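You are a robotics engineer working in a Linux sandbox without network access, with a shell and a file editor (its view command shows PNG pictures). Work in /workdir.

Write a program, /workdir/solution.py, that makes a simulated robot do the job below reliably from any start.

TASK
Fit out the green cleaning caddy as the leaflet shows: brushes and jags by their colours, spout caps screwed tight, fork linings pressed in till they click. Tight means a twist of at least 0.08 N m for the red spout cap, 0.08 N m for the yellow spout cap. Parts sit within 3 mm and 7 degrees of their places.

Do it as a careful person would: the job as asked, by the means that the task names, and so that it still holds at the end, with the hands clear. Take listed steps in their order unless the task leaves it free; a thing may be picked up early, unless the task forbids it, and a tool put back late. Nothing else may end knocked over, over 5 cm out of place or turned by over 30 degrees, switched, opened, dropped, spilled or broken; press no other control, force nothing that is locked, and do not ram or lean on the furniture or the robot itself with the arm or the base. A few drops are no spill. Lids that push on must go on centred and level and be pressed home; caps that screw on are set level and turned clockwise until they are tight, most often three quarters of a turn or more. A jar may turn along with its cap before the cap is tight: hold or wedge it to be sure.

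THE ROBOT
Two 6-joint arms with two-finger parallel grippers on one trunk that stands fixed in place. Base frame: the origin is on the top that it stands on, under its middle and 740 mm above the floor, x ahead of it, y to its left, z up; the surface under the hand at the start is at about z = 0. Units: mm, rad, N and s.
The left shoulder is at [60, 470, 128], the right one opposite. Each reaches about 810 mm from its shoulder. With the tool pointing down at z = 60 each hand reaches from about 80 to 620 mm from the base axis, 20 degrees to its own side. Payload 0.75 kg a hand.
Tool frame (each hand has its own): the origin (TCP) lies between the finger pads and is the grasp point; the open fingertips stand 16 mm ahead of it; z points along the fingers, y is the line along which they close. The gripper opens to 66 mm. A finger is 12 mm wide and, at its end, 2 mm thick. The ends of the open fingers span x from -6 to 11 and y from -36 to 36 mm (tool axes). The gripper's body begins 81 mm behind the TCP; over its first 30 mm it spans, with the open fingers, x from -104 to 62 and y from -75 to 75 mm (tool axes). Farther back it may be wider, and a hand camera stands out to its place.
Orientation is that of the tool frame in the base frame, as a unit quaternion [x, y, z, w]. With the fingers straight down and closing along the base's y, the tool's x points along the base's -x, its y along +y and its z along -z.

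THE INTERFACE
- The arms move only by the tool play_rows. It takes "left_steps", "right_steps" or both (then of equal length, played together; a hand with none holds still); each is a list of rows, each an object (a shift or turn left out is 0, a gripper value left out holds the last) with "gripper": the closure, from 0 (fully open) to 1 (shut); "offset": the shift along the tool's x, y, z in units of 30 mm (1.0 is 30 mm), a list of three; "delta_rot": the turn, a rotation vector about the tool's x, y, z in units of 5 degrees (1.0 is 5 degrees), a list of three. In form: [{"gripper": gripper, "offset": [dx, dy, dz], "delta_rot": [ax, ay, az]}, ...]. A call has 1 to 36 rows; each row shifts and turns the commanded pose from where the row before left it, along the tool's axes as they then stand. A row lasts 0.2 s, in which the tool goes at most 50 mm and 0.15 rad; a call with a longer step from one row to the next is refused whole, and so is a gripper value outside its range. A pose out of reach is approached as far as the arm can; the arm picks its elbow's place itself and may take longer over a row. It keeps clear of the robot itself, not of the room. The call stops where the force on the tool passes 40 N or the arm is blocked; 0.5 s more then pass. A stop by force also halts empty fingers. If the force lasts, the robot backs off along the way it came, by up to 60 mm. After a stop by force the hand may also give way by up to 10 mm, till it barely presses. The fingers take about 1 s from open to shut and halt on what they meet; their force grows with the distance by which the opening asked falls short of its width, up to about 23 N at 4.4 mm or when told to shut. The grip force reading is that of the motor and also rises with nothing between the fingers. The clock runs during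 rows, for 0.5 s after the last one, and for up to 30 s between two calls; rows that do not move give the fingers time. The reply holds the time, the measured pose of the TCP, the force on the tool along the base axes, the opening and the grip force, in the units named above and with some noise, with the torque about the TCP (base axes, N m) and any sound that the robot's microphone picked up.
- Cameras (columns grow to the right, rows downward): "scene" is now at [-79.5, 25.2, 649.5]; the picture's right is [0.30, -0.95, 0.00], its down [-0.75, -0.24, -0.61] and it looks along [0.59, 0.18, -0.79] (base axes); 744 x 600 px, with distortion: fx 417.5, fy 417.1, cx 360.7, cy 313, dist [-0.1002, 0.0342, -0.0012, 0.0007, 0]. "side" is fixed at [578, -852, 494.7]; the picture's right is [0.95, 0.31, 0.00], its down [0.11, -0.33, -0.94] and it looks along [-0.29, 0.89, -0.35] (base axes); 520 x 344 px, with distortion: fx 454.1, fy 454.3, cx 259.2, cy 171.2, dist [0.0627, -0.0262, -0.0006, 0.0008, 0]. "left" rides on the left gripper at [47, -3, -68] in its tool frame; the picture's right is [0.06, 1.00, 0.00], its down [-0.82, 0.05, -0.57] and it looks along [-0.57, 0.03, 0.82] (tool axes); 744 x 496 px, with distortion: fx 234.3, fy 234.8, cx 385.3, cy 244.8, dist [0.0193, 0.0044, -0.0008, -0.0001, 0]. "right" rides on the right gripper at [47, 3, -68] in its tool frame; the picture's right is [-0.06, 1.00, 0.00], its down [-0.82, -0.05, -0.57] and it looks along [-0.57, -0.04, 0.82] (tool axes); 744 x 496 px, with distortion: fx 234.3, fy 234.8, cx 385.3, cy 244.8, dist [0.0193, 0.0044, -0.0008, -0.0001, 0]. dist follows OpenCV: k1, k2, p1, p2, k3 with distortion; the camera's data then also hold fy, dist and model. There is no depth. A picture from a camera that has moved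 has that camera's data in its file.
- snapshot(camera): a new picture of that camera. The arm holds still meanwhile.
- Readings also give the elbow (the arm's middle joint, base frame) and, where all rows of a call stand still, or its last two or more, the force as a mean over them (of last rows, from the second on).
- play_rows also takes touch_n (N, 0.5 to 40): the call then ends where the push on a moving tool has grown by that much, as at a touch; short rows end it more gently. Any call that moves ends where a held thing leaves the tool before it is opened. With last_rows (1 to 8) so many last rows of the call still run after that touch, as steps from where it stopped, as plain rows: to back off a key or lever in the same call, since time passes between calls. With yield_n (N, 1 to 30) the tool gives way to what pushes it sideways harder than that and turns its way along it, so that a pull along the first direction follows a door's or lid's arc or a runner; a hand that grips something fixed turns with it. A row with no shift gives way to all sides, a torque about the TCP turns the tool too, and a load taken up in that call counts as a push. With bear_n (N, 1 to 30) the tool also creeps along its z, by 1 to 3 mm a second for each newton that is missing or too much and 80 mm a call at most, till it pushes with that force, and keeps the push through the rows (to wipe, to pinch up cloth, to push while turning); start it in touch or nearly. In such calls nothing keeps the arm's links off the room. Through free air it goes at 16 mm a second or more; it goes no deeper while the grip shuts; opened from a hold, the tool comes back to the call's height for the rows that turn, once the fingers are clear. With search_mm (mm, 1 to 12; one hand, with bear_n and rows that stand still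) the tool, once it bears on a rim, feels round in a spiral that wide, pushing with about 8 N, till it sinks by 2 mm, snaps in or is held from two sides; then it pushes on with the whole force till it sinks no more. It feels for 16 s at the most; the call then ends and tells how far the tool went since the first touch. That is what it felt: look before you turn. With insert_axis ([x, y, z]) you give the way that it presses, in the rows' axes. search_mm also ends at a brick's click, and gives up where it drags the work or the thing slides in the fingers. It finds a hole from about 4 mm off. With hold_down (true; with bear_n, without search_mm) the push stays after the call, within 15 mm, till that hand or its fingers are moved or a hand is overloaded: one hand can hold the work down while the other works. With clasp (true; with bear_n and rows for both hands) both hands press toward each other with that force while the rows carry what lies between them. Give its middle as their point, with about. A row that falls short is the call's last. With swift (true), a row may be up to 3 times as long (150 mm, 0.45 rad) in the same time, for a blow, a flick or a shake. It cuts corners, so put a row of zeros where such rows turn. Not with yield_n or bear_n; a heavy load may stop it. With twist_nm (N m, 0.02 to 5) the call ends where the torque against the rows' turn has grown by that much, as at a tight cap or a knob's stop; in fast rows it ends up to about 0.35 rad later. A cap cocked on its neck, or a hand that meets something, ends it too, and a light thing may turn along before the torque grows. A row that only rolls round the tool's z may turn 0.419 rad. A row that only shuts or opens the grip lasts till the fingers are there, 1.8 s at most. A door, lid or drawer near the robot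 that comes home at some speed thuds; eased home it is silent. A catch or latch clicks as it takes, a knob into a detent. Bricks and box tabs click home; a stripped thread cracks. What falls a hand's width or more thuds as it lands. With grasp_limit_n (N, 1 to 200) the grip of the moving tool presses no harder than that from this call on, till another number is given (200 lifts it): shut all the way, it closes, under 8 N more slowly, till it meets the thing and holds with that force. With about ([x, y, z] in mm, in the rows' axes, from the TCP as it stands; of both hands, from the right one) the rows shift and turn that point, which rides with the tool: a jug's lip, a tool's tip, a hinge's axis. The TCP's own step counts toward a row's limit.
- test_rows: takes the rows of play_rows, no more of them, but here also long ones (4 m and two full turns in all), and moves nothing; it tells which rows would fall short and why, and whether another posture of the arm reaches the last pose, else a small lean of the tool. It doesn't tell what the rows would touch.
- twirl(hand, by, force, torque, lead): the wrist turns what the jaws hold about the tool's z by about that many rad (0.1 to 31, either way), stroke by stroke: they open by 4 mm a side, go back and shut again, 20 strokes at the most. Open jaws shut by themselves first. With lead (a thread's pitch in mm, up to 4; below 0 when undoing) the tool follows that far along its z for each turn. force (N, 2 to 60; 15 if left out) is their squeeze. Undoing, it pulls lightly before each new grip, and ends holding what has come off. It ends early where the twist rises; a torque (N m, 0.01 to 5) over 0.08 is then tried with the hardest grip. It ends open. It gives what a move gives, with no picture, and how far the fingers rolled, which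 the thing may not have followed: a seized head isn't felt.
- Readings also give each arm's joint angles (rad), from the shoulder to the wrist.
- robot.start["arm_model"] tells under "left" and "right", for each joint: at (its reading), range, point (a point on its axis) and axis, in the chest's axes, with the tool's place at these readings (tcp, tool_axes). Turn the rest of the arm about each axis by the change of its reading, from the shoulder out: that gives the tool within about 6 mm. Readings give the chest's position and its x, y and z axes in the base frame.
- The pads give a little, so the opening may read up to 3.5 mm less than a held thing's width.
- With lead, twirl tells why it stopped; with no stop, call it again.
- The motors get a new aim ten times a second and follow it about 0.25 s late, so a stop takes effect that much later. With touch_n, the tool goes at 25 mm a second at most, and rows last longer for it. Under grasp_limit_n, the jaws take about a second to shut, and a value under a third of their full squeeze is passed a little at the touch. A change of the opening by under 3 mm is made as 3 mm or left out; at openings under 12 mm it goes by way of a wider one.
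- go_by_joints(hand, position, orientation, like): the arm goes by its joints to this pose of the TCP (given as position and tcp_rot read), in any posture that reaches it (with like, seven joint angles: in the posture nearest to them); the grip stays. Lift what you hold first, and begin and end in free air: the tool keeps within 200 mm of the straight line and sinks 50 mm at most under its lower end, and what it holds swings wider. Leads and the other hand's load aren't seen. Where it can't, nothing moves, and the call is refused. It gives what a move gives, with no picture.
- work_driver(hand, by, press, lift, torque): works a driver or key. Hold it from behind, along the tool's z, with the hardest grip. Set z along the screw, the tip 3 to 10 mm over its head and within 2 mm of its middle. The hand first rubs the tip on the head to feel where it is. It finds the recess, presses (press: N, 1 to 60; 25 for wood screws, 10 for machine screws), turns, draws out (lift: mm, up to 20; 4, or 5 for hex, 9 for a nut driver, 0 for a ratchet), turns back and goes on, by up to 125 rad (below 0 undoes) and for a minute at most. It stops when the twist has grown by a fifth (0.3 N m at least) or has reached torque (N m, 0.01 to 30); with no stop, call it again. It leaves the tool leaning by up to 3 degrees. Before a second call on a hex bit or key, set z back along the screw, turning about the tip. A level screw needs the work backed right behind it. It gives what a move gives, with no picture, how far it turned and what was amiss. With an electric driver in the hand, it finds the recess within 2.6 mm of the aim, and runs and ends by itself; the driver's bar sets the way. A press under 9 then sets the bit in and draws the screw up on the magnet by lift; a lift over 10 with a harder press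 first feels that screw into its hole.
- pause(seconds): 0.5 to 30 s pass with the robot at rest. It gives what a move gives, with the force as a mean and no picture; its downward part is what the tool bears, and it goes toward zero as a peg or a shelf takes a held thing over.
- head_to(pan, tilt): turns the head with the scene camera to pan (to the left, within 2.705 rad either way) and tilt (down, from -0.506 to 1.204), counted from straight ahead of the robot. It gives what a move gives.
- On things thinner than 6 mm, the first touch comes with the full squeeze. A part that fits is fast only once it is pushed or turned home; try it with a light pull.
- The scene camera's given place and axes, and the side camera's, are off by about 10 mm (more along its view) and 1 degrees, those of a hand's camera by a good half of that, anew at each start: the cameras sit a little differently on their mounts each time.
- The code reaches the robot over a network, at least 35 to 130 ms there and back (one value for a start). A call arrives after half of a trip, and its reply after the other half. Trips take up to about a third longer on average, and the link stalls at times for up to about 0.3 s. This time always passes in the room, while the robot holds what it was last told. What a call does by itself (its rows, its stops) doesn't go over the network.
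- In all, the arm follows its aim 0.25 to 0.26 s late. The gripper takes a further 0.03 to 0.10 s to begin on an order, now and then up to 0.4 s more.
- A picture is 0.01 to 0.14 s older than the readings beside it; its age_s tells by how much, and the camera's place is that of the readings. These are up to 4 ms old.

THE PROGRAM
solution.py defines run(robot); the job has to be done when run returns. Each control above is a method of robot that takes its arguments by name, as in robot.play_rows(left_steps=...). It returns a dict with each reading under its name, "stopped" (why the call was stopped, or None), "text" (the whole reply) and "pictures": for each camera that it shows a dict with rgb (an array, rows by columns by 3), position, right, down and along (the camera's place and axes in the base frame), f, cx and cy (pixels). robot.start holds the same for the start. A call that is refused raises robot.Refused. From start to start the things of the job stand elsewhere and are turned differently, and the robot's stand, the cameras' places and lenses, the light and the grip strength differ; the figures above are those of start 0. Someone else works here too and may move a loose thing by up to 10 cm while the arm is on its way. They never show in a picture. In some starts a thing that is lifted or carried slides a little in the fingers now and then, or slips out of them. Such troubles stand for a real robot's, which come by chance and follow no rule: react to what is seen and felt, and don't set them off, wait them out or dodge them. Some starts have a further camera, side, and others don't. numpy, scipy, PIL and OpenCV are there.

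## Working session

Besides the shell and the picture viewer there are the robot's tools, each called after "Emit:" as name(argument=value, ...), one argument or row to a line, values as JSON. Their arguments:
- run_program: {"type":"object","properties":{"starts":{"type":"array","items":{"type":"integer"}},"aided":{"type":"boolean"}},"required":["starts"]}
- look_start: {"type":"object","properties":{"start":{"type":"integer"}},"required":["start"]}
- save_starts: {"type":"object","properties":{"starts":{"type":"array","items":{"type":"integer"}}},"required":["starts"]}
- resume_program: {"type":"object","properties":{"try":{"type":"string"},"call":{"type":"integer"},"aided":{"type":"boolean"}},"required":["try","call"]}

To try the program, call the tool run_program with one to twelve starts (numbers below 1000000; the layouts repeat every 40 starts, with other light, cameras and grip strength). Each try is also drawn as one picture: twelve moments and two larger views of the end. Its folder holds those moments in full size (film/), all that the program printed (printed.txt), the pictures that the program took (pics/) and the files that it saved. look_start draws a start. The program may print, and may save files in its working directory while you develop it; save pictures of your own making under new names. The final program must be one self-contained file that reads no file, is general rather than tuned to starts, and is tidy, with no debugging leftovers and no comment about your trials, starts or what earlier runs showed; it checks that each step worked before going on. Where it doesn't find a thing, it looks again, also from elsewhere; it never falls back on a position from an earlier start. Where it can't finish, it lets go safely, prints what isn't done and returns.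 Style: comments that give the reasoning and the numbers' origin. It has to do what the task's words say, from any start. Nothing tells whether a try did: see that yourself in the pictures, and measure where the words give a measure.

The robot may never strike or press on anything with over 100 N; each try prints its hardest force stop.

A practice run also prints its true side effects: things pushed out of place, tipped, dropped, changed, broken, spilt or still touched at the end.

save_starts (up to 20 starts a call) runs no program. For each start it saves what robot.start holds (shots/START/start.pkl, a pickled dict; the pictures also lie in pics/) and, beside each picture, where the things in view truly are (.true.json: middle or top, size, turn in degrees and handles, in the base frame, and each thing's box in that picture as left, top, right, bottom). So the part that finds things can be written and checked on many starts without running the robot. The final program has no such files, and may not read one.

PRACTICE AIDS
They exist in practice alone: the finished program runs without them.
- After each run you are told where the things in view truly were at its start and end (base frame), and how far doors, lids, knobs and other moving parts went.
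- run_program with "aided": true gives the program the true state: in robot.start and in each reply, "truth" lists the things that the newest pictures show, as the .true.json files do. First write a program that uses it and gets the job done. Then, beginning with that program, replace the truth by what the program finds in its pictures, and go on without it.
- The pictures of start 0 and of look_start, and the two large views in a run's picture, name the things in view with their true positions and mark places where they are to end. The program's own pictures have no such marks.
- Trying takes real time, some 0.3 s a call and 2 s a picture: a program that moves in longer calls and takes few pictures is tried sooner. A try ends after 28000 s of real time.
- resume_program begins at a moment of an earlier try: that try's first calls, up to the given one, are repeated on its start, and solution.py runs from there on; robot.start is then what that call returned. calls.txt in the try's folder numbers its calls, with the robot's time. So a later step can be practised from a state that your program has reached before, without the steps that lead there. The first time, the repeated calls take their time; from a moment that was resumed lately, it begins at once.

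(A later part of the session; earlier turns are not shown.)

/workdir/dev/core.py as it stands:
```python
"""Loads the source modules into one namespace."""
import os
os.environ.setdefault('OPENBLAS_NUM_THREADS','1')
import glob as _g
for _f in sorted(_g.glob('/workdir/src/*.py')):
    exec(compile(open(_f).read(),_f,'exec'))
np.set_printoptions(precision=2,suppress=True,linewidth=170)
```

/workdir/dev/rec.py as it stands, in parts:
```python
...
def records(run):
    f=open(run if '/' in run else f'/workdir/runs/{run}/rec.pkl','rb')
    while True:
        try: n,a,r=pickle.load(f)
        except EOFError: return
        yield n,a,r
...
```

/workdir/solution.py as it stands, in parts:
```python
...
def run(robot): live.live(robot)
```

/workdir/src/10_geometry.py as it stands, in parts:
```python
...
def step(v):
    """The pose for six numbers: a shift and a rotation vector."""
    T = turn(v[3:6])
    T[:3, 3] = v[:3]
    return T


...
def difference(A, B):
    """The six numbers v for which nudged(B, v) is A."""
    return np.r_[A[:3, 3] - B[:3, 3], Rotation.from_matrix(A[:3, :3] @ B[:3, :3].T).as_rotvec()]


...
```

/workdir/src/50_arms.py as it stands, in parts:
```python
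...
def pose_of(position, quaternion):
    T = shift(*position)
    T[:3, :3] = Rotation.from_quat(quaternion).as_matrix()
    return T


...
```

Emit:
run_program(
  starts=[0,4,9,5,15,20,31,37,32],
  aided=true,
)

```text
start 0: the program ran to its end; ended at 428 s after 295 calls; force stops 0; side effects: none; picture: runs/012_start0/film.png
truly, at the start (base frame, mm): caddy fork middle [445.0, 425.0, 85.0], turned -90.0 degrees; caddy fork middle [445.0, 495.0, 85.0], turned -90.0 degrees; three colour tip block middle [227.0, 493.0, 32.0], turned -166.0 degrees; red bore brush middle [455.0, 162.0, 56.0], turned -90.0 degrees; yellow bore brush middle [455.0, 330.0, 56.0], turned -90.0 degrees; blue bore brush middle [455.0, 106.0, 56.0], turned -90.0 degrees; red patch jag middle [455.0, 50.0, 47.0], turned -90.0 degrees; yellow patch jag middle [455.0, 218.0, 47.0], turned -90.0 degrees; blue patch jag middle [455.0, 274.0, 47.0], turned -90.0 degrees; square solvent bottle middle [231.0, -71.0, 55.0], turned -107.0 degrees; square oil bottle middle [475.0, -184.0, 52.0], turned -140.0 degrees; patch tin middle [171.0, 110.0, 21.0], turned 17.0 degrees; wooden rod handle middle [410.0, -205.0, 71.0], turned -90.0 degrees; brass rod guide middle [533.0, -136.0, 15.0], turned -124.0 degrees; orange fork lining middle [455.0, 580.0, 34.0], turned -90.0 degrees; orange fork lining middle [370.0, 580.0, 34.0], turned -90.0 degrees
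truly, at the end (base frame, mm): caddy fork middle [445.0, 425.0, 85.0], turned -90.0 degrees; caddy fork middle [445.0, 495.0, 85.0], turned -90.0 degrees; three colour tip block middle [279.0, 264.0, 42.0], turned -90.0 degrees; red bore brush middle [455.0, 162.0, 56.0], turned -90.0 degrees; yellow bore brush middle [455.0, 330.0, 56.0], turned -90.0 degrees; blue bore brush middle [294.0, 230.0, 86.0], turned 105.0 degrees; red patch jag middle [263.0, 300.0, 77.0], turned -146.0 degrees; yellow patch jag middle [455.0, 218.0, 47.0], turned -90.0 degrees; blue patch jag middle [455.0, 274.0, 47.0], turned -90.0 degrees; square solvent bottle middle [231.0, -71.0, 55.0], turned -107.0 degrees; square oil bottle middle [475.0, -184.0, 52.0], turned -140.0 degrees; patch tin middle [275.0, 162.0, 43.0], turned -124.0 degrees; wooden rod handle middle [410.0, -205.0, 71.0], turned -90.0 degrees; brass rod guide middle [352.0, 235.0, 57.0], turned -67.0 degrees; orange fork lining middle [455.0, 580.0, 34.0], turned -90.0 degrees; orange fork lining middle [370.0, 580.0, 34.0], turned -90.0 degrees
Not done: []

start 4: the program ran to its end; ended at 264 s after 179 calls; force stops 0; side effects: none; picture: runs/012_start4/film.png
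truly, at the start (base frame, mm): caddy fork middle [445.0, 425.0, 85.0], turned -90.0 degrees; caddy fork middle [445.0, 495.0, 85.0], turned -90.0 degrees; three colour tip block middle [327.0, 444.0, 32.0], turned -113.0 degrees; red bore brush middle [455.0, 162.0, 56.0], turned -90.0 degrees; yellow bore brush middle [455.0, 330.0, 56.0], turned -90.0 degrees; blue bore brush middle [455.0, 106.0, 56.0], turned -90.0 degrees; red patch jag middle [455.0, 50.0, 47.0], turned -90.0 degrees; yellow patch jag middle [455.0, 218.0, 47.0], turned -90.0 degrees; blue patch jag middle [455.0, 274.0, 47.0], turned -90.0 degrees; square solvent bottle middle [468.0, -175.0, 55.0], turned -76.0 degrees; square oil bottle middle [527.0, -52.0, 40.0], turned -173.0 degrees; patch tin middle [208.0, -161.0, 27.0], turned 114.0 degrees; wooden rod handle middle [410.0, -205.0, 71.0], turned -90.0 degrees; brass rod guide middle [393.0, -55.0, 27.0], turned 171.0 degrees; orange fork lining middle [475.0, 573.0, 25.0], turned 100.0 degrees; orange fork lining middle [364.0, 559.0, 25.0], turned 86.0 degrees
truly, at the end (base frame, mm): caddy fork middle [445.0, 425.0, 85.0], turned -90.0 degrees; caddy fork middle [445.0, 495.0, 85.0], turned -90.0 degrees; three colour tip block middle [279.0, 266.0, 42.0], turned -90.0 degrees; red bore brush middle [455.0, 162.0, 56.0], turned -90.0 degrees; yellow bore brush middle [455.0, 330.0, 56.0], turned -90.0 degrees; blue bore brush middle [455.0, 106.0, 56.0], turned -90.0 degrees; red patch jag middle [455.0, 50.0, 47.0], turned -90.0 degrees; yellow patch jag middle [455.0, 218.0, 47.0], turned -90.0 degrees; blue patch jag middle [455.0, 274.0, 47.0], turned -90.0 degrees; square solvent bottle middle [468.0, -175.0, 55.0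], turned -76.0 degrees; square oil bottle middle [527.0, -52.0, 40.0], turned -173.0 degrees; patch tin middle [275.0, 163.0, 43.0], turned -92.0 degrees; wooden rod handle middle [410.0, -205.0, 71.0], turned -90.0 degrees; brass rod guide middle [353.0, 236.0, 57.0], turned 68.0 degrees; orange fork lining middle [475.0, 573.0, 25.0], turned 102.0 degrees; orange fork lining middle [364.0, 559.0, 25.0], turned 87.0 degrees
Not done: ['tip block', 'yellow jag', 'red brush']

start 9: the program ran to its end; ended at 295 s after 227 calls; force stops 0; side effects: none; picture: runs/012_start9/film.png
truly, at the start (base frame, mm): caddy fork middle [445.0, 425.0, 85.0], turned -90.0 degrees; caddy fork middle [445.0, 495.0, 85.0], turned -90.0 degrees; three colour tip block middle [314.0, 512.0, 32.0], turned -17.0 degrees; red bore brush middle [455.0, 162.0, 56.0], turned -90.0 degrees; yellow bore brush middle [455.0, 330.0, 56.0], turned -90.0 degrees; blue bore brush middle [455.0, 106.0, 56.0], turned -90.0 degrees; red patch jag middle [455.0, 50.0, 47.0], turned -90.0 degrees; yellow patch jag middle [455.0, 218.0, 47.0], turned -90.0 degrees; blue patch jag middle [455.0, 274.0, 47.0], turned -90.0 degrees; square solvent bottle middle [443.0, -14.0, 55.0], turned 71.0 degrees; square oil bottle middle [403.0, -150.0, 52.0], turned 162.0 degrees; patch tin middle [172.0, 67.0, 21.0], turned 54.0 degrees; wooden rod handle middle [410.0, -205.0, 71.0], turned -90.0 degrees; brass rod guide middle [232.0, -42.0, 27.0], turned 38.0 degrees; orange fork lining middle [455.0, 580.0, 34.0], turned -90.0 degrees; orange fork lining middle [370.0, 580.0, 34.0], turned -90.0 degrees
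truly, at the end (base frame, mm): caddy fork middle [445.0, 425.0, 85.0], turned -90.0 degrees; caddy fork middle [445.0, 495.0, 85.0], turned -90.0 degrees; three colour tip block middle [279.0, 266.0, 42.0], turned -90.0 degrees; red bore brush middle [455.0, 162.0, 56.0], turned -90.0 degrees; yellow bore brush middle [294.0, 266.0, 86.0], turned 76.0 degrees; blue bore brush middle [455.0, 106.0, 56.0], turned -90.0 degrees; red patch jag middle [455.0, 50.0, 47.0], turned -90.0 degrees; yellow patch jag middle [455.0, 218.0, 47.0], turned -90.0 degrees; blue patch jag middle [263.0, 231.0, 77.0], turned 35.0 degrees; square solvent bottle middle [443.0, -14.0, 55.0], turned 71.0 degrees; square oil bottle middle [403.0, -150.0, 52.0], turned 162.0 degrees; patch tin middle [273.0, 162.0, 43.0], turned -93.0 degrees; wooden rod handle middle [410.0, -205.0, 71.0], turned -90.0 degrees; brass rod guide middle [352.0, 235.0, 57.0], turned 114.0 degrees; orange fork lining middle [455.0, 580.0, 34.0], turned -90.0 degrees; orange fork lining middle [370.0, 580.0, 34.0], turned -90.0 degrees
Not done: []

start 5: the program ran to its end; ended at 372 s after 250 calls; force stops 0; side effects: none; picture: runs/012_start5/film.png
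truly, at the start (base frame, mm): caddy fork middle [445.0, 425.0, 85.0], turned -90.0 degrees; caddy fork middle [445.0, 495.0, 85.0], turned -90.0 degrees; three colour tip block middle [168.0, 181.0, 28.0], turned -114.0 degrees; red bore brush middle [455.0, 162.0, 56.0], turned -90.0 degrees; yellow bore brush middle [455.0, 330.0, 56.0], turned -90.0 degrees; blue bore brush middle [455.0, 106.0, 56.0], turned -90.0 degrees; red patch jag middle [455.0, 50.0, 47.0], turned -90.0 degrees; yellow patch jag middle [455.0, 218.0, 47.0], turned -90.0 degrees; blue patch jag middle [455.0, 274.0, 47.0], turned -90.0 degrees; square solvent bottle middle [442.0, -20.0, 55.0], turned -54.0 degrees; square oil bottle middle [261.0, -75.0, 52.0], turned 44.0 degrees; patch tin middle [167.0, 2.0, 15.0], turned -84.0 degrees; wooden rod handle middle [410.0, -205.0, 71.0], turned -90.0 degrees; brass rod guide middle [369.0, -185.0, 27.0], turned -149.0 degrees; orange fork lining middle [475.0, 592.0, 25.0], turned -48.0 degrees; orange fork lining middle [328.0, 599.0, 25.0], turned 111.0 degrees
truly, at the end (base frame, mm): caddy fork middle [445.0, 425.0, 85.0], turned -90.0 degrees; caddy fork middle [445.0, 495.0, 85.0], turned -90.0 degrees; three colour tip block middle [168.0, 181.0, 28.0], turned -114.0 degrees; red bore brush middle [455.0, 162.0, 56.0], turned -90.0 degrees; yellow bore brush middle [455.0, 330.0, 56.0], turned -90.0 degrees; blue bore brush middle [455.0, 106.0, 56.0], turned -90.0 degrees; red patch jag middle [455.0, 50.0, 47.0], turned -90.0 degrees; yellow patch jag middle [455.0, 218.0, 47.0], turned -90.0 degrees; blue patch jag middle [455.0, 274.0, 47.0], turned -90.0 degrees; square solvent bottle middle [348.0, 150.0, 61.0],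 turned 1.0 degrees; square oil bottle middle [280.0, 88.0, 58.0], turned 180.0 degrees; patch tin middle [167.0, 2.0, 15.0], turned -84.0 degrees; wooden rod handle middle [410.0, -205.0, 71.0], turned -90.0 degrees; brass rod guide middle [369.0, -185.0, 27.0], turned -149.0 degrees; orange fork lining middle [475.0, 592.0, 25.0], turned -49.0 degrees; orange fork lining middle [328.0, 599.0, 25.0], turned 111.0 degrees
Not done: ['solvent bottle', 'oil bottle', 'red cap', 'yellow cap']

start 15: the program ran to its end; ended at 519 s after 308 calls; force stops 0; side effects: none; picture: runs/012_start15/film.png
truly, at the start (base frame, mm): caddy fork middle [445.0, 425.0, 85.0], turned -90.0 degrees; caddy fork middle [445.0, 495.0, 85.0], turned -90.0 degrees; three colour tip block middle [323.0, 499.0, 32.0], turned 29.0 degrees; red bore brush middle [455.0, 162.0, 56.0], turned -90.0 degrees; yellow bore brush middle [455.0, 330.0, 56.0], turned -90.0 degrees; blue bore brush middle [455.0, 106.0, 56.0], turned -90.0 degrees; red patch jag middle [455.0, 50.0, 47.0], turned -90.0 degrees; yellow patch jag middle [455.0, 218.0, 47.0], turned -90.0 degrees; blue patch jag middle [455.0, 274.0, 47.0], turned -90.0 degrees; square solvent bottle middle [378.0, -36.0, 55.0], turned -33.0 degrees; square oil bottle middle [198.0, -156.0, 52.0], turned 119.0 degrees; patch tin middle [200.0, -78.0, 27.0], turned 128.0 degrees; wooden rod handle middle [410.0, -205.0, 71.0], turned -90.0 degrees; brass rod guide middle [446.0, -46.0, 27.0], turned -28.0 degrees; orange fork lining middle [479.0, 562.0, 25.0], turned 170.0 degrees; orange fork lining middle [370.0, 580.0, 34.0], turned -90.0 degrees
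truly, at the end (base frame, mm): caddy fork middle [445.0, 425.0, 85.0], turned -90.0 degrees; caddy fork middle [445.0, 495.0, 85.0], turned -90.0 degrees; three colour tip block middle [323.0, 499.0, 32.0], turned 29.0 degrees; red bore brush middle [455.0, 162.0, 56.0], turned -90.0 degrees; yellow bore brush middle [455.0, 330.0, 56.0], turned -90.0 degrees; blue bore brush middle [455.0, 106.0, 56.0], turned -90.0 degrees; red patch jag middle [455.0, 50.0, 47.0], turned -90.0 degrees; yellow patch jag middle [455.0, 218.0, 47.0], turned -90.0 degrees; blue patch jag middle [455.0, 274.0, 47.0], turned -90.0 degrees; square solvent bottle middle [348.0, 150.0, 61.0], turned 0.0 degrees; square oil bottle middle [279.0, 88.0, 58.0], turned 90.0 degrees; patch tin middle [200.0, -78.0, 27.0], turned 128.0 degrees; wooden rod handle middle [410.0, -205.0, 71.0], turned -90.0 degrees; brass rod guide middle [446.0, -46.0, 27.0], turned -28.0 degrees; orange fork lining middle [479.0, 562.0, 25.0], turned 170.0 degrees; orange fork lining middle [370.0, 580.0, 34.0], turned -90.0 degrees
Not done: ['solvent bottle', 'oil bottle', 'red cap', 'yellow cap']

start 20: the program ran to its end; ended at 489 s after 292 calls; force stops 0; side effects: none; picture: runs/012_start20/film.png
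truly, at the start (base frame, mm): caddy fork middle [445.0, 525.0, 85.0], turned -90.0 degrees; caddy fork middle [445.0, 595.0, 85.0], turned -90.0 degrees; three colour tip block middle [209.0, 595.0, 32.0], turned -173.0 degrees; red bore brush middle [455.0, 262.0, 56.0], turned -90.0 degrees; yellow bore brush middle [455.0, 430.0, 56.0], turned -90.0 degrees; blue bore brush middle [455.0, 206.0, 56.0], turned -90.0 degrees; red patch jag middle [455.0, 150.0, 47.0], turned -90.0 degrees; yellow patch jag middle [455.0, 318.0, 47.0], turned -90.0 degrees; blue patch jag middle [455.0, 374.0, 47.0], turned -90.0 degrees; square solvent bottle middle [409.0, 36.0, 55.0], turned -5.0 degrees; square oil bottle middle [480.0, -64.0, 52.0], turned 89.0 degrees; patch tin middle [166.0, 143.0, 15.0], turned 2.0 degrees; wooden rod handle middle [410.0, -105.0, 71.0], turned -90.0 degrees; brass rod guide middle [498.0, 56.0, 27.0], turned 179.0 degrees; orange fork lining middle [433.0, 660.0, 25.0], turned 152.0 degrees; orange fork lining middle [370.0, 680.0, 34.0], turned -90.0 degrees
truly, at the end (base frame, mm): caddy fork middle [445.0, 525.0, 85.0], turned -90.0 degrees; caddy fork middle [445.0, 595.0, 85.0], turned -90.0 degrees; three colour tip block middle [209.0, 595.0, 32.0], turned -173.0 degrees; red bore brush middle [455.0, 262.0, 56.0], turned -90.0 degrees; yellow bore brush middle [455.0, 430.0, 56.0], turned -90.0 degrees; blue bore brush middle [455.0, 206.0, 56.0], turned -90.0 degrees; red patch jag middle [455.0, 150.0, 47.0], turned -90.0 degrees; yellow patch jag middle [455.0, 318.0, 47.0], turned -90.0 degrees; blue patch jag middle [455.0, 374.0, 47.0], turned -90.0 degrees; square solvent bottle middle [348.0, 250.0, 61.0], turned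 0.0 degrees; square oil bottle middle [281.0, 187.0, 58.0], turned -90.0 degrees; patch tin middle [166.0, 143.0, 15.0], turned 2.0 degrees; wooden rod handle middle [410.0, -105.0, 71.0], turned -90.0 degrees; brass rod guide middle [498.0, 56.0, 27.0], turned 179.0 degrees; orange fork lining middle [433.0, 660.0, 25.0], turned 152.0 degrees; orange fork lining middle [370.0, 680.0, 34.0], turned -90.0 degrees
Not done: ['oil bottle', 'yellow cap']

start 31: the program ran to its end; ended at 316 s after 255 calls; force stops 0; side effects: caddy lining0 is still touched; picture: runs/012_start31/film.png
truly, at the start (base frame, mm): caddy fork middle [445.0, 425.0, 85.0], turned -90.0 degrees; caddy fork middle [445.0, 495.0, 85.0], turned -90.0 degrees; three colour tip block middle [297.0, 476.0, 32.0], turned -84.0 degrees; red bore brush middle [455.0, 162.0, 56.0], turned -90.0 degrees; yellow bore brush middle [455.0, 330.0, 56.0], turned -90.0 degrees; blue bore brush middle [455.0, 106.0, 56.0], turned -90.0 degrees; red patch jag middle [455.0, 50.0, 47.0], turned -90.0 degrees; yellow patch jag middle [455.0, 218.0, 47.0], turned -90.0 degrees; blue patch jag middle [455.0, 274.0, 47.0], turned -90.0 degrees; square solvent bottle middle [307.0, -50.0, 55.0], turned -73.0 degrees; square oil bottle middle [237.0, -130.0, 52.0], turned 61.0 degrees; patch tin middle [167.0, -6.0, 15.0], turned 156.0 degrees; wooden rod handle middle [410.0, -205.0, 71.0], turned -90.0 degrees; brass rod guide middle [453.0, -82.0, 27.0], turned -85.0 degrees; orange fork lining middle [475.0, 541.0, 25.0], turned -119.0 degrees; orange fork lining middle [370.0, 580.0, 34.0], turned -90.0 degrees
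truly, at the end (base frame, mm): caddy fork middle [310.0, 352.0, 90.0], turned -90.0 degrees; caddy fork middle [310.0, 28.0, 90.0], turned -90.0 degrees; three colour tip block middle [297.0, 476.0, 32.0], turned -84.0 degrees; red bore brush middle [455.0, 162.0, 56.0], turned -90.0 degrees; yellow bore brush middle [455.0, 330.0, 56.0], turned -90.0 degrees; blue bore brush middle [455.0, 106.0, 56.0], turned -90.0 degrees; red patch jag middle [455.0, 50.0, 47.0], turned -90.0 degrees; yellow patch jag middle [455.0, 218.0, 47.0], turned -90.0 degrees; blue patch jag middle [455.0, 274.0, 47.0], turned -90.0 degrees; square solvent bottle middle [307.0, -50.0, 55.0], turned -73.0 degrees; square oil bottle middle [237.0, -130.0, 52.0], turned 61.0 degrees; patch tin middle [167.0, -6.0, 15.0], turned 156.0 degrees; wooden rod handle middle [352.0, 296.0, 75.0], turned 18.0 degrees; brass rod guide middle [453.0, -82.0, 27.0], turned -85.0 degrees; orange fork lining middle [126.0, 167.0, 31.0], turned 74.0 degrees; orange fork lining middle [310.0, 352.0, 142.0], turned 89.0 degrees
CRASH Setback('there is no clear way')

start 37: the program ran to its end; ended at 621 s after 383 calls; force stops 0; side effects: none; picture: runs/012_start37/film.png
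truly, at the start (base frame, mm): caddy fork middle [445.0, 425.0, 85.0], turned -90.0 degrees; caddy fork middle [445.0, 495.0, 85.0], turned -90.0 degrees; three colour tip block middle [263.0, 550.0, 32.0], turned -124.0 degrees; red bore brush middle [455.0, 162.0, 56.0], turned -90.0 degrees; yellow bore brush middle [455.0, 330.0, 56.0], turned -90.0 degrees; blue bore brush middle [455.0, 106.0, 56.0], turned -90.0 degrees; red patch jag middle [455.0, 50.0, 47.0], turned -90.0 degrees; yellow patch jag middle [455.0, 218.0, 47.0], turned -90.0 degrees; blue patch jag middle [455.0, 274.0, 47.0], turned -90.0 degrees; square solvent bottle middle [496.0, -140.0, 55.0], turned -64.0 degrees; square oil bottle middle [538.0, -72.0, 40.0], turned -19.0 degrees; patch tin middle [176.0, 125.0, 22.0], turned 5.0 degrees; wooden rod handle middle [410.0, -205.0, 71.0], turned -90.0 degrees; brass rod guide middle [236.0, -18.0, 27.0], turned 18.0 degrees; orange fork lining middle [455.0, 580.0, 34.0], turned -90.0 degrees; orange fork lining middle [370.0, 580.0, 34.0], turned -90.0 degrees
truly, at the end (base frame, mm): caddy fork middle [309.0, 352.0, 90.0], turned -90.0 degrees; caddy fork middle [282.0, 28.0, 90.0], turned -90.0 degrees; three colour tip block middle [263.0, 550.0, 32.0], turned -124.0 degrees; red bore brush middle [455.0, 162.0, 56.0], turned -90.0 degrees; yellow bore brush middle [455.0, 330.0, 56.0], turned -88.0 degrees; blue bore brush middle [455.0, 106.0, 56.0], turned -90.0 degrees; red patch jag middle [455.0, 50.0, 47.0], turned -90.0 degrees; yellow patch jag middle [455.0, 218.0, 47.0], turned -90.0 degrees; blue patch jag middle [455.0, 274.0, 47.0], turned -90.0 degrees; square solvent bottle middle [496.0, -140.0, 55.0], turned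 -64.0 degrees; square oil bottle middle [538.0, -72.0, 40.0], turned -19.0 degrees; patch tin middle [176.0, 125.0, 22.0], turned 5.0 degrees; wooden rod handle middle [406.0, 313.0, 53.0], turned -88.0 degrees; brass rod guide middle [236.0, -18.0, 27.0], turned 17.0 degrees; orange fork lining middle [455.0, 580.0, 34.0], turned -90.0 degrees; orange fork lining middle [309.0, 352.0, 142.0], turned -90.0 degrees
Not done: ['rod handle', 'right fork', 'right lining']

start 32: the program ran to its end; ended at 363 s after 280 calls; force stops 0; side effects: none; picture: runs/012_start32/film.png
truly, at the start (base frame, mm): caddy fork middle [445.0, 425.0, 85.0], turned -90.0 degrees; caddy fork middle [445.0, 495.0, 85.0], turned -90.0 degrees; three colour tip block middle [335.0, 494.0, 32.0], turned 65.0 degrees; red bore brush middle [455.0, 162.0, 56.0], turned -90.0 degrees; yellow bore brush middle [455.0, 330.0, 56.0], turned -90.0 degrees; blue bore brush middle [455.0, 106.0, 56.0], turned -90.0 degrees; red patch jag middle [455.0, 50.0, 47.0], turned -90.0 degrees; yellow patch jag middle [455.0, 218.0, 47.0], turned -90.0 degrees; blue patch jag middle [455.0, 274.0, 47.0], turned -90.0 degrees; square solvent bottle middle [232.0, -161.0, 55.0], turned -138.0 degrees; square oil bottle middle [467.0, -203.0, 52.0], turned 93.0 degrees; patch tin middle [543.0, -157.0, 15.0], turned 165.0 degrees; wooden rod handle middle [410.0, -205.0, 71.0], turned -90.0 degrees; brass rod guide middle [518.0, -50.0, 15.0], turned 92.0 degrees; orange fork lining middle [455.0, 580.0, 34.0], turned -90.0 degrees; orange fork lining middle [370.0, 580.0, 34.0], turned -90.0 degrees
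truly, at the end (base frame, mm): caddy fork middle [311.0, 352.0, 90.0], turned -90.0 degrees; caddy fork middle [311.0, 28.0, 90.0], turned -90.0 degrees; three colour tip block middle [335.0, 494.0, 32.0], turned 65.0 degrees; red bore brush middle [455.0, 162.0, 56.0], turned -90.0 degrees; yellow bore brush middle [455.0, 330.0, 56.0], turned -90.0 degrees; blue bore brush middle [455.0, 106.0, 56.0], turned -90.0 degrees; red patch jag middle [455.0, 50.0, 47.0], turned -90.0 degrees; yellow patch jag middle [455.0, 218.0, 47.0], turned -90.0 degrees; blue patch jag middle [455.0, 274.0, 47.0], turned -90.0 degrees; square solvent bottle middle [232.0, -161.0, 55.0], turned -138.0 degrees; square oil bottle middle [467.0, -203.0, 52.0], turned 93.0 degrees; patch tin middle [543.0, -157.0, 15.0], turned 165.0 degrees; wooden rod handle middle [353.0, 294.0, 75.0], turned -9.0 degrees; brass rod guide middle [518.0, -50.0, 15.0], turned 92.0 degrees; orange fork lining middle [311.0, 29.0, 143.0], turned 90.0 degrees; orange fork lining middle [311.0, 352.0, 142.0], turned 90.0 degrees
Not done: []
```

```bash
cd /workdir; sed -n '/=====/,$p' runs/012_start0/log.txt | cut -c1-230 | sed 's/^ *\([0-9]*\) *[0-9.]* *[0-9]* /\1 /' | head -120
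```

```text
74 ===== tip block
74 pick left 2.2 (235.6,489.7,46.6 t0.5 a146 y13.6) (0, 0, 26) 66.0 False
77   trim 0.59 100 [ 3.41 -0.44  2.25] [ 0.87  1.06 -1.43] -0.30
77   confirm tip block 0.99 (225.8,493.6,32.4 t0.5 a-7 y-75.7) err -1.2,0.6,0.4 t0
77   together 3 0.97 (225.9,493.7,32.3 t0.5 a-22 y-75.7) err -1.1,0.7,0.3 t0
77 pick left 1.1 (235.9,489.8,48.2 t0.5 a156 y13.7) (0, 0, 26) 66.0 False
82   at part [-0.7 -0.1 -0.2 | -0.1 0.3 0.1]
83   trim 0.83 28 [0.4  0.07 0.44] [-0.17  0.04  0.1 ] -0.01
83   confirm tip block 0.98 (226.2,493.6,32.7 t0.4 a-13 y-75.8) err -0.8,0.6,0.7 t0
83   together 3 0.99 (226.3,493.7,32.4 t0.3 a-29 y-75.8) err -0.7,0.7,0.4 t0
83   shifted [-0.3 -0.0 -0.1 | 0.1 -0.1 0.0]
84   shut 55.8 of 56.0 [-0.3 -0.6 -0.9 | -0.4 0.1 0.1]
86 carry True (282.5,259.9,30.0 t0.0 a0 y-0.6) (282.5,262.7,65.0 t0.4 a-90 y89.4)
89   trim 0.91 153 [-0.87  0.76 -0.21] [-0.3 -0.2 -0.3] 0.05
89   grip 0.98 0.98 [-0.4 0.1 0.6 | 0.2 -0.3 0.2] [-0.5 0.1 0.7 | 0.3 -0.3 0.2]
91   over 6 [0.1 -0.4 17.8 | -0.2 -0.0 0.1]
92   over 3.5 [0.7 -0.1 15.9 | -0.3 -0.2 -0.2]
93   over 1.5 [0.1 0.6 12.9 | 0.3 -0.1 -0.0]
95   landed [0.6 0.1 -2.4 | 0.2 0.0 0.2] [ 0.9 -0.5 -0.1]
96   trim 0.94 229 [-0.93  0.28  0.21] [-0.32 -0.08 -0.17] 0.09
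96   grip 0.99 0.99 [-0.1 0.1 0.2 | -0.2 -0.1 -0.0] [-0.1 0.1 0.3 | -0.2 -0.1 -0.0]
96   seated [-0.6 0.2 -2.7 | 0.3 0.1 0.1] [ 0.9 -0.5 -0.1]
98   released [-0.7 -0.9 0.6 | -0.0 -0.0 -0.1]
101   trim 0.96 267 [-0.84  0.22  0.85] [-0.28 -0.09 -0.19] -0.33
101   inspect 0.99 [-0.6 1.1 -9.9 | 1.1 0.3 0.2] (277.5,265.8,40.1 t1.1 a-72 y0.2) err 0.5,0.8,-1.9 t0
101 ===== brass guide
101 pick right 10.0 (529.1,-139.5,27.6 t11.2 a-48 y129.9) (0, 0, 14) 41.6 False
107   trim 0.90 90 [ 0.65  0.07 -0.8 ] [ 0.02 -0.34  0.02] -0.03
107   confirm oil bottle 0.91 (473.3,-184.2,51.1 t0.2 a155 y40.7) err -1.7,-0.2,-0.9 t0
107   together 3 0.82 (475.2,-183.3,53.6 t0.4 a65 y40.6) err 0.2,0.7,1.6 t0
107   confirm brass guide 0.75 (532.2,-135.8,15.2 t0.2 a112 y2.9) err -0.8,0.2,0.2 t0
107   together 3 0.75 (532.3,-135.9,15.7 t0.4 a131 y-0.6) err -0.7,0.1,0.7 t0
107 pick right 9.6 (529.2,-137.9,27.4 t15.4 a-60 y118.8) (0, 0, 14) 41.6 False
109   trim 0.83 46 [ 1.15  0.08 -0.63] [ 0.15 -0.33  0.02] 0.12
109   confirm brass guide 0.81 (533.3,-135.2,14.9 t0.5 a-123 y0.7) err 0.3,0.8,-0.1 t0
109   together 3 0.76 (533.4,-135.2,14.6 t0.5 a-149 y6.6) err 0.4,0.8,-0.4 t0
109 pick right 10.5 (532.0,-141.1,20.8 t30.1 a-53 y-54.0) (0, 0, 11) 28.6 False
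113   trim 0.00 0 [0. 0. 0.] [0. 0. 0.] 0.00
113   confirm brass guide 0.83 (533.4,-134.5,14.7 t0.6 a-36 y12.4) err 0.4,1.5,-0.3 t0
113   together 3 0.79 (533.8,-135.1,13.9 t0.3 a-163 y14.9) err 0.8,0.9,-1.1 t0
113 pick right 10.7 (530.8,-139.8,26.5 t30.1 a-45 y-45.7) (0, 0, 14) 41.6 False
116   trim 0.00 0 [0. 0. 0.] [0. 0. 0.] 0.00
116   confirm brass guide 0.85 (533.7,-134.8,14.1 t0.7 a-83 y18.6) err 0.7,1.2,-0.9 t0
116   together 3 0.83 (534.1,-135.2,13.6 t0.4 a-104 y20.2) err 1.1,0.8,-1.4 t0
116 pick right 10.0 (532.8,-141.1,19.8 t29.7 a-54 y-55.4) (0, 0, 11) 41.6 False
119 STOP play_rows stopped in row 3 (right hand): the force on the tool changed by as much as was asked; the commanded pose now lies on the row's line, as far along as the tool got
119   at part [2.6 -0.4 -41.1 | 0.1 -0.1 -0.3]
119 SETBACK the fingers did not get round the brass guide
119 pick right 11.4 (529.9,-136.8,16.8 t29.7 a-54 y124.6) (0, 0, 11) 28.6 False
124   trim 0.00 0 [0. 0. 0.] [0. 0. 0.] 0.00
124   confirm brass guide 0.76 (532.9,-134.9,14.0 t0.0 a-130 y23.0) err -0.1,1.1,-1.0 t0
124   together 3 0.82 (532.6,-134.7,15.4 t0.3 a-39 y22.5) err -0.4,1.3,0.4 t0
124 pick right 10.5 (528.2,-136.4,18.6 t29.7 a-53 y126.9) (0, 0, 11) 28.6 False
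129   at part [-0.8 0.4 1.1 | -0.1 -0.1 -0.3]
130   trim 0.00 0 [0. 0. 0.] [0. 0. 0.] 0.00
130   confirm brass guide 0.79 (532.9,-135.2,15.6 t0.6 a-144 y21.6) err -0.1,0.8,0.6 t0
130   together 3 0.79 (532.9,-135.3,15.9 t0.6 a-153 y45.4) err -0.1,0.7,0.9 t0
130   shifted [0.8 0.2 -0.1 | 0.6 0.4 0.3]
133   shut 17.7 of 19.6 [-0.2 -0.2 2.7 | 0.3 -0.3 -0.0]
135 carry False (150.0,0.0,0.0 t0.0 a0 y-15.0) (157.0,-1.9,21.0 t29.7 a164 y-15.0)
138   trim 0.00 0 [0. 0. 0.] [0. 0. 0.] 0.00
138   grip 0.72 0.73 [0.5 0.0 0.2 | 0.2 0.0 0.2] [0.4 -0.0 0.4 | 0.2 0.0 0.2]
144   released [-0.2 0.0 -0.2 | -0.0 -0.1 0.1]
147   trim 0.00 0 [0. 0. 0.] [0. 0. 0.] 0.00
147   confirm brass guide 0.70 (149.8,4.4,16.9 t3.8 a-169 y-13.4) err 0.8,0.4,1.9 t0
150 pick left 3.2 (153.4,0.1,23.2 t26.5 a162 y166.0) (0, 0, 11) 41.6 False
156   trim 0.46 41 [-1.78  1.6  -1.21] [-0.41  0.04  0.15] -0.13
156   confirm brass guide 0.77 (149.5,3.4,15.6 t6.9 a166 y-8.5) err 0.5,-0.6,0.6 t0
156   together 2 0.72 (148.3,3.8,15.1 t3.9 a170 y-15.9) lean err -0.7,-0.2,0.1 t0
156 pick left 2.6 (151.8,-0.4,21.4 t26.1 a162 y163.4) (0, 0, 11) 41.6 False
161   at part [0.1 -0.1 0.8 | -0.1 0.0 0.1]
162   trim 0.00 0 [0. 0. 0.] [0. 0. 0.] 0.00
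162   confirm brass guide 0.85 (147.8,3.8,14.4 t9.3 a164 y-12.1) lean err -1.2,-0.2,-0.6 t0
162   together 3 0.73 (148.8,3.6,15.2 t4.3 a162 y-29.2) lean err -0.2,-0.4,0.2 t0
162   shifted [0.4 0.0 -0.4 | -0.5 0.4 0.3]
165   shut 17.7 of 19.6 [0.4 0.3 -0.3 | -0.5 -0.4 -0.1]
167 carry True (356.2,229.1,42.0 t0.0 a0 y-0.6) (354.0,229.2,62.8 t30.4 a0 y-0.6)
171   trim 0.93 320 [-0.06  0.06  0.38] [ 0.01 -0.47 -0.05] 0.11
171   grip 0.76 0.87 [0.1 0.0 0.4 | -0.1 1.3 0.1] [-1.2 0.1 3.3 | -0.1 5.0 0.4]
174   over 6 [-0.8 -0.1 26.8 | -0.1 -0.0 0.0]
175   over 3.5 [-0.3 0.2 24.2 | 0.2 0.0 0.0]
176   over 1.5 [0.3 -0.2 22.7 | -0.1 -0.2 0.0]
178 STOP play_rows stopped in row 5 (left hand): the force on the tool changed by as much as was asked; the commanded pose now lies on the row's line, as far along as the tool got
178   landed [-0.5 -0.4 17.5 | 0.1 0.2 -0.0] [ 0.6 -0.8 -1.2]
179 STOP play_rows stopped in row 6 (left hand): it sank and bears again, or is held from two sides; the commanded pose is now the measured one
179   search [1.7 -1.0 -2.0 | -0.1 0.7 0.0] -12.8]
chest position: [0.1, 0.2, 128.1]
chest axes: [[1.0, 0.0, 0.0], [0.0, 1.0, 0.0], [0.0, 0.0, 1.0]]
head pan, tilt: [0.304, 0.909]
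stopped in row 6 (left hand): it sank and bears again, or is held from two sides; the commanded pose is now the measured one
181   trim 0.99 148 [ 0.16 -0.45  0.38] [ 0.08 -0.41  0.19] -0.05
181   grip 0.71 0.84 [0.1 -0.1 -0.1 | 0.3 2.1 -0.3] [3.2 -0.1 -4.1 | 0.3 11.0 -0.4]
181   seated [-6.2 -0.6 -0.5 | -0.3 11.6 -0.0] [ 1.6 -0.9 -2.4]
183   released [0.2 -0.3 0.1 | 0.1 0.1 0.1]
186   trim 0.77 335 [ 0.77 -0.59  0.27] [0.11 0.32 0.11] -0.19
186   inspect 0.78 [-0.9 -0.5 -0.9 | -0.5 3.4 5.4] (352.0,234.6,56.1 t3.4 a12 y5.8) err 0.0,-0.4,-0.9 t0
186 ===== patch tin
186 pick left 2.4 (174.3,104.4,34.9 t4.2 a-75 y11.4) (0, 0, 23) 66.0 False
190   trim 0.79 363 [ 0.15 -1.37  1.4 ] [0.29 0.36 0.29] -1.04
190   confirm patch tin 0.86 (170.5,108.7,18.2 t13.5 a138 y-3.1) lean err -0.5,-1.3,-2.8 t16
190   together 3 0.92 (171.9,110.5,18.4 t16.8 a-179 y-2.0) lean err 0.9,0.5,-2.6 t16
190 pick left 2.6 (171.8,106.5,36.4 t13.3 a173 y177.4) (0, 0, 23) 66.0 False
193   trim 0.92 120 [-1.16  1.07 -0.87] [ 0.21  0.72 -0.08] -0.08
193   confirm patch tin 0.91 (171.3,108.0,20.5 t17.8 a179 y3.6) lean err 0.3,-2.0,-0.5 t16
193   together 3 0.81 (171.4,108.0,20.7 t17.6 a179 y4.2) lean err 0.4,-2.0,-0.3 t16
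193 pick left 1.6 (171.0,104.4,38.7 t12.6 a-170 y-176.5) (0, 0, 23) 66.0 False
198   at part [0.4 -0.4 -0.0 | 0.1 0.0 0.3]
199   trim 0.90 39 [-0.42  0.14 -0.14] [ 0.03 -0.07 -0.21] 0.18
199   confirm patch tin 0.91 (169.0,109.1,19.8 t16.7 a-179 y4.7) lean err -2.0,-0.9,-1.2 t16
199   together 3 0.83 (169.2,109.1,20.1 t16.7 a-178 y4.0) lean err -1.8,-0.9,-0.9 t16
199   shifted [-1.7 -1.1 0.9 | 0.4 -0.8 -0.2]
201   shut 47.9 of 50.2 [-1.1 0.4 0.3 | 0.5 1.1 0.2]
203 carry True (277.4,157.0,30.0 t0.0 a0 y44.4) (275.3,155.0,63.5 t28.9 a44 y44.4)
207   trim 0.95 299 [ 0.3  -0.01  0.63] [0.23 0.6  0.13] -0.77
207   grip 0.92 0.92 [-0.1 0.1 -0.1 | 0.4 -0.1 -0.2] [-0.1 0.1 -0.1 | 0.3 -0.1 -0.4]
209   over 6 [-0.7 -1.8 18.6 | -0.4 0.2 -0.0]
210   over 3.5 [-0.5 0.2 15.2 | 0.0 0.1 -0.0]
211   over 1.5 [-0.7 0.9 13.4 | 0.3 0.2 0.0]
213   landed [1.4 0.1 -1.3 | 0.0 -0.2 0.0] [ 0.2 -1.5  1.4]
214   trim 0.93 226 [ 0.17 -0.04  0.53] [ 0.01  0.18 -0.  ] -0.54
```

```bash
cd /workdir && cat > dev/lg.sh <<'EOF'
#!/bin/sh
# usage: lg.sh 'pattern' run...
p="$1"; shift
for r in "$@"; do echo "## $r"; grep -E "^ *[0-9]+ +[0-9.]+ .*($p)" /workdir/runs/$r/log.txt | sed -E 's/^ *([0-9]+) +[0-9.]+ +([0-9]+ )? */\1 /' | cut -c1-${W:-130}; done
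EOF
chmod +x dev/lg.sh; W=75 dev/lg.sh '=====|landed|search|seated|SETBACK|inspect' 012_start0 012_start9 012_start4 | awk 'NR>16'
```

```text
243 landed [-0.2 -0.0 14.3 | 0.1 -0.1 -0.0] [-0.2 -1.5 -0.9]
244 search [-1.6 2.3 -2.4 | -0.6 -1.1 0.0] ]
246 seated [-1.1 1.6 0.7 | 1.9 -0.6 -0.0] [ 2.3 -1.   0.2]
251 inspect 0.89 [-0.8 1.9 0.4 | 1.3 -0.4 -2.9] (262.0,301.1,75.9 t0.7 a-99
251 ===== blue brush
275 landed [1.6 -2.4 13.7 | -0.9 -0.8 0.0] [ 0.4 -1.2  1.8]
276 search [7.8 -1.9 10.3 | -1.3 -1.3 0.0] joints allow a turn about the to
278 seated [3.3 -9.4 13.5 | -19.0 7.4 0.1] [-1.4  0.7  3.8]
287 landed [-0.0 0.6 1.4 | -0.0 -0.1 -0.0] [-0.3  0.6 -0.4]
288 seated [-1.0 -2.9 -5.1 | 0.3 0.4 0.0] [-0.3  0.6 -0.4]
293 inspect 0.84 [-0.0 0.0 2.3 | 0.1 -0.0 -3.7] (293.2,229.4,86.1 t0.4 a-12
## 012_start9
74 ===== tip block
99 landed [0.3 -0.5 -1.8 | 0.2 0.1 0.2] [ 0.4 -1.4  0.5]
100 seated [-0.2 0.7 -2.2 | 0.4 0.3 0.0] [ 0.4 -1.4  0.5]
105 inspect 0.99 [-0.3 1.5 -9.4 | 1.2 0.3 0.2] (277.8,266.0,40.6 t1.2 a-76 
105 ===== brass guide
128 landed [-0.9 0.1 0.9 | 0.1 0.4 0.0] [-0.3  0.4  2.3]
129 seated [-0.6 -0.2 1.4 | 0.5 -0.2 0.0] [-0.3  0.4  2.3]
134 inspect 0.69 [0.1 -0.4 0.0 | 0.1 0.6 -8.6] (352.3,234.6,57.0 t0.6 a-16 
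134 ===== patch tin
159 landed [-0.4 0.4 -2.3 | -0.0 0.1 -0.0] [ 0.2 -0.6  2.5]
160 seated [-0.6 0.7 -1.6 | -0.4 0.3 -0.0] [ 0.2 -0.6  2.5]
165 inspect 0.89 [-0.1 1.1 -3.4 | -0.6 0.0 3.6] (273.9,163.2,41.6 t0.6 a89 
165 ===== blue jag
188 landed [0.9 -1.2 2.3 | -0.3 -0.2 -0.0] [-0.4 -0.1  0.9]
189 seated [0.3 0.1 2.3 | 0.3 -0.4 -0.0] [-0.4 -0.1  0.9]
194 inspect 0.88 [-0.2 -0.8 0.5 | -1.7 -0.4 0.0] (262.8,231.0,75.7 t1.1 a89
194 ===== yellow brush
217 landed [3.1 -4.4 17.4 | -1.0 -1.0 0.0] [-2.  -0.1  4.5]
218 search [4.2 -5.6 4.1 | -1.4 -1.6 0.0] sition: [-0.0, 0.1, 127.9]
220 seated [2.8 -2.8 -8.4 | -2.1 -3.0 0.0] [-0.3  0.4  4.5]
225 inspect 0.76 [1.1 -0.6 2.6 | 0.6 -1.3 6.2] (294.4,264.8,87.0 t1.0 a-76 
## 012_start4
74 ===== tip block
96 landed [-0.8 0.3 9.9 | 0.3 -0.0 -0.1] [ 0.3 -0.6 -2.3]
97 search [-1.0 0.7 -4.5 | 0.1 -0.7 -0.5] , 427.9]
99 seated [0.5 1.5 -4.3 | 0.7 -1.4 -0.7] [-0.8  3.5  1.1]
104 inspect 0.48 [-0.9 0.0 0.8 | -3.7 -1.9 3.5] (276.4,266.3,50.8 t4.2 a118
104 SETBACK the tip block does not sit in its place
112 SETBACK the tip block can't be gripped where it lies
112 SETBACK the tip block can't be gripped where it lies
112 ===== brass guide
135 landed [-0.9 0.8 20.2 | 0.1 0.3 0.0] [-1.1  1.  -1.9]
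136 search [-0.0 1.0 -0.4 | -0.1 1.0 -0.0] ]
138 seated [0.4 0.5 -0.4 | 0.2 1.4 0.0] [-0.1  0.1  0.9]
143 inspect 0.80 [1.1 0.6 -0.6 | 0.2 -0.9 -3.6] (352.9,235.5,56.4 t0.9 a-16
143 ===== patch tin
169 landed [-0.4 1.6 9.9 | 0.2 0.2 -0.0] [-0.4  1.9  0.6]
170 search [1.0 2.0 -1.7 | -1.2 -0.1 0.0] 0, 427.9]
172 seated [0.5 1.1 -1.5 | -1.1 0.2 0.0] [-0.8  1.9 -0.2]
177 inspect 0.90 [1.3 1.7 -3.4 | -0.6 -0.2 1.7] (275.3,163.9,41.6 t0.6 a107
177 ===== yellow jag
177 ===== red brush
```

```bash
cd /workdir && W=100 dev/lg.sh '=====|landed|search|SETBACK|inspect|twirl|shut' 012_start20 | tail -42; grep -A22 twirl runs/012_start20/log.txt | head -14 | cut -c1-400
```

```text
## 012_start20
74 ===== solvent bottle
86 shut 42.9 of 44.0 [0.5 0.2 0.3 | 0.3 -0.8 -0.1]
97 landed [0.5 -0.7 -0.9 | -0.1 -0.3 -0.0] [2.3 0.4 1.7]
103 inspect 0.56 [1.5 0.0 -3.2 | 0.5 -1.4 0.6] (348.4,249.7,69.8 t1.5 a-161 y0.7) err 0.4,0.7,8.8 t0
103 ===== oil bottle
113 shut 33.1 of 34.0 [0.9 1.1 0.0 | 0.3 -0.5 -0.1]
124 landed [-1.2 -1.0 6.8 | 0.1 0.0 -0.3] [ 1.9 -1.8 -3.4]
125 search [0.1 -1.0 -11.5 | 1.2 0.7 0.6]  428.0]
132 inspect 0.23 [6.2 -9.9 2.0 | -0.9 -4.2 -18.3] (283.4,179.2,71.9 t4.3 a158 y71.7) err 2.4,-7.8,13
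132 SETBACK the oil bottle does not sit in its place
144 SETBACK the oil bottle is no longer where it was
179 SETBACK the oil bottle is no longer where it was
179 ===== red cap
208 shut 25.8 of 26.7 [0.0 0.0 -0.9 | 0.4 -0.2 0.1]
245 shut 25.8 of 26.7 [-1.5 0.0 0.6 | 0.1 -3.5 0.1]
272 shut 25.5 of 26.7 [2.1 0.8 0.4 | -0.1 -0.3 0.3]
283 landed [0.4 0.5 -2.0 | 0.2 -0.1 0.0] [ 0.  -0.1  1.3]
285 STOP twirl the grip shut on nothing
285 twirl [6.1 -0.1 3.9 | -0.8 5.7 0.0] the grip shut on nothing [-0.2, 0.0, 0.5]
290 inspect 0.68 [-2.0 -0.4 -0.2 | -3.0 -1.6 8.2] (346.0,249.9,120.3 t3.3 a128 y-5.0)
290 ===== yellow cap
 285  482.7 STOP twirl the grip shut on nothing
 285  482.7    67   twirl [6.1 -0.1 3.9 | -0.8 5.7 0.0] the grip shut on nothing [-0.2, 0.0, 0.5]
right_ft_torque: [-0.02, -0.02, 0.02]
right_grip_width: 36.5
right_grasp_force: 0.1
right_joint angles: [0.101, -0.384, 0.0, 1.803, 0.003, 1.744, 0.089]
right_elbow: [2.9, -475.9, 428.0]
chest position: [0.2, -0.1, 128.1]
chest axes: [[1.0, 0.0, 0.0], [0.0, 1.0, 0.0], [0.0, 0.0, 1.0]]
head pan, tilt: [0.494, 0.805]
fingers rolled: 9.948
strokes: 4
stopped: the grip shut on nothing
 287  484.6    67   released [-0.7 1.6 -0.4 | -0.1 -0.1 -0.1]
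```

```bash
cd /workdir && cat dev/tr.py; cat > dev/tr3.py <<'EOF'
"""commanded step and read step per call"""
from core import *
import rec,sys
run,a,b=sys.argv[1],int(sys.argv[2]),int(sys.argv[3]);hand=sys.argv[4] if len(sys.argv)>4 else 'left'
last=None;cmd=None
for n,(name,args,r) in enumerate(rec.records(run)):
    if not isinstance(r,dict) or hand+'_position' not in r: continue
    T=pose_of(r[hand+'_position'],r[hand+'_tcp_rot'])
    if name=='go_by_joints' and args['hand']==hand: cmd=pose_of(args['position'],args['orientation'])
    if cmd is None: cmd=T
    c0=cmd;rows=args.get(hand+'_steps',[]) if name=='play_rows' else []
    for row in rows: cmd=cmd@step(np.r_[np.multiply(row.get('offset',[0]*3),30),np.multiply(row.get('delta_rot',[0]*3),5*DEG)])
    if a<=n<=b: print(n,name[:6],len(rows),'%.1f'%r['t'],'cmd',difference(cmd,c0)[:3].round(1),'read',difference(T,last)[:3].round(1),'lead',difference(cmd,T)[:3].round(1),'F',r[hand+'_contact_force'],'w',r[hand+'_grip_width'],(r['stopped'] or '')[:30],[k for k in args if 'steps' not in k and name=='play_rows'])
    if r['stopped']: cmd=T
    last=T
    if n>b: break
EOF
cd dev; python3 tr3.py 012_start9 208 222; python3 tr3.py 012_start0 266 280
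```

```text
from core import *
import rec,sys
run=sys.argv[1]
lo=int(sys.argv[2]) if len(sys.argv)>2 else 0
aim={}
for i,(n,a,r) in enumerate(rec.records(run)):
    if n=='start':
        for h in HANDS: aim[h]=pose_of(r[h+'_position'],r[h+'_tcp_rot'])
        continue
    if n=='go_by_joints': aim[a['hand']]=pose_of(a['position'],a['orientation']);h=a['hand'];rows=[]
    elif n=='play_rows':
        h='left' if 'left_steps' in a else 'right';rows=a[h+'_steps'];zs=[]
        for row in rows:
            aim[h]=aim[h]@step(np.r_[np.array(row.get('offset',[0,0,0]))*30,np.array(row.get('delta_rot',[0,0,0]))*5*DEG]);zs.append(aim[h][2,3])
    else: continue
    T=pose_of(r[h+'_position'],r[h+'_tcp_rot']);d=difference(T,aim[h])
    if i>=lo: print(i,n[:4],h,len(rows),'t%.1f'%r['t'],'aim',aim[h][:3,3].round(),'err',d[:3].round(1),np.degrees(d[3:]).round(1),'q',np.delete(r[h+'_joint angles'],2),'minz %d'%min(zs) if rows else '',r['text'][:160].replace('\n',' ') if r['stopped'] or np.abs(d[:3]).max()>20 else '')
    if r['stopped']: aim[h]=T
208 play_r 7 266.9 cmd [-0.6  0.2 42.2] read [-0.3  0.7 28.7] lead [ 4.8 -2.4 19.3] F [0.8, -0.8, -2.9] w 8.1  []
210 play_r 29 273.6 cmd [-168.2  -57.2    2.9] read [-162.9  -59.4   20.2] lead [-0.4 -0.2  2. ] F [0.4, 0.2, 1.1] w 8.1  []
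212 play_r 3 275.2 cmd [-3.6  1.8  4. ] read [-4.6  2.6 -0.6] lead [ 0.6 -1.   6.6] F [2.5, -2.9, -0.3] w 8.1  []
213 play_r 2 276.2 cmd [ 0.9  1.5 -8.1] read [ 1.5  0.8 -2.5] lead [-0.1 -0.3  1.1] F [0.3, 0.2, 1.4] w 8.1  []
214 play_r 2 277.2 cmd [-1.3 -1.1 -2.8] read [ 0.  -0.2 -1.9] lead [-1.4 -1.2  0.1] F [-0.2, 1.5, 4.0] w 8.1  []
215 play_r 2 278.2 cmd [-0.6 -0.1 -2.9] read [ 0.1 -0.4 -0.2] lead [-2.2 -0.9 -2.6] F [-0.9, 0.5, 12.5] w 8.1  []
217 play_r 13 280.3 cmd [ -1.2   0.2 -19.8] read [ 1.3 -3.6 -0.8] lead [ -4.6   2.9 -21.6] F [-2.0, -0.1, 4.5] w 8.1 stopped in row 7 (left hand):  ['touch_n']
218 play_r 6 284.2 cmd [0. 0. 0.] read [  0.6  -1.2 -13.4] lead [-0.6  1.2 13.4] F [-2.6, 2.3, 5.4] w 8.1 stopped in row 6 (left hand):  ['bear_n', 'insert_axis', 'search_mm']
219 go_by_ 0 285.1 cmd [0. 0. 0.] read [-0.1 -0.1  0.1] lead [-0.1 -2.   2.3] F [-0.3, 0.4, 4.5] w 8.1  []
221 go_by_ 0 286.2 cmd [0. 0. 0.] read [0. 0. 0.] lead [-1.1 -0.6  2.4] F [1.7, 0.2, 2.7] w 8.1  []
222 play_r 1 287.2 cmd [0. 0. 0.] read [-0.6 -0.1 -0.6] lead [-0.5 -0.5  3. ] F [0.9, -0.1, 0.3] w 19.0  []
266 play_r 7 375.2 cmd [-1.8 -1.1 41.6] read [ 0.2  0.  32.9] lead [ 2.6 -3.2 23.8] F [0.3, 0.4, -2.7] w 8.8  []
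268 play_r 27 381.5 cmd [-159.9  125.1   -5. ] read [-157.9  122.9   18.8] lead [ 0.6 -1.   0.1] F [0.7, -0.4, 1.0] w 8.8  []
270 play_r 3 383.1 cmd [-2.7  1.6 -0.2] read [-1.5  1.6 -2. ] lead [-0.6 -0.9  1.8] F [0.1, 0.2, 0.9] w 8.8  []
271 play_r 2 384.1 cmd [ 0.4 -1.3 -4.1] read [-0.5 -0.7 -3.4] lead [ 0.3 -1.6  1.2] F [0.6, -0.4, 1.5] w 8.8  []
272 play_r 2 385.2 cmd [-0.2  0.4 -2.3] read [ 0.1  0.3 -1.9] lead [-0.  -1.4  0.8] F [-0.3, -0.1, 1.9] w 8.8  []
273 play_r 2 386.2 cmd [-0.7 -0.1 -3.3] read [ 0.5 -1.3 -0.4] lead [-1.2 -0.3 -2.2] F [-1.5, 0.2, 13.7] w 8.8  []
275 play_r 13 388.5 cmd [ -0.7   1.4 -19.5] read [-0.1 -0.8 -4.3] lead [ -1.9   1.9 -17.4] F [0.4, -1.2, 1.8] w 8.2 stopped in row 7 (left hand):  ['touch_n']
276 play_r 6 405.9 cmd [0. 0. 0.] read [ 5.5  0.7 -3.5] lead [-5.5 -0.7  3.5] F [1.7, -1.5, 7.7] w 8.2  ['bear_n', 'insert_axis', 'search_mm']
277 go_by_ 0 406.9 cmd [0. 0. 0.] read [ 0.  -0.1  0. ] lead [ 0.8 -1.5  3.4] F [-1.4, 0.7, 3.8] w 8.2  []
279 play_r 4 408.7 cmd [ 1.6 -2.6 15.2] read [0.  0.  6.2] lead [ 2.4 -4.1 12.5] F [0.4, -0.1, -3.1] w 8.2  []
```

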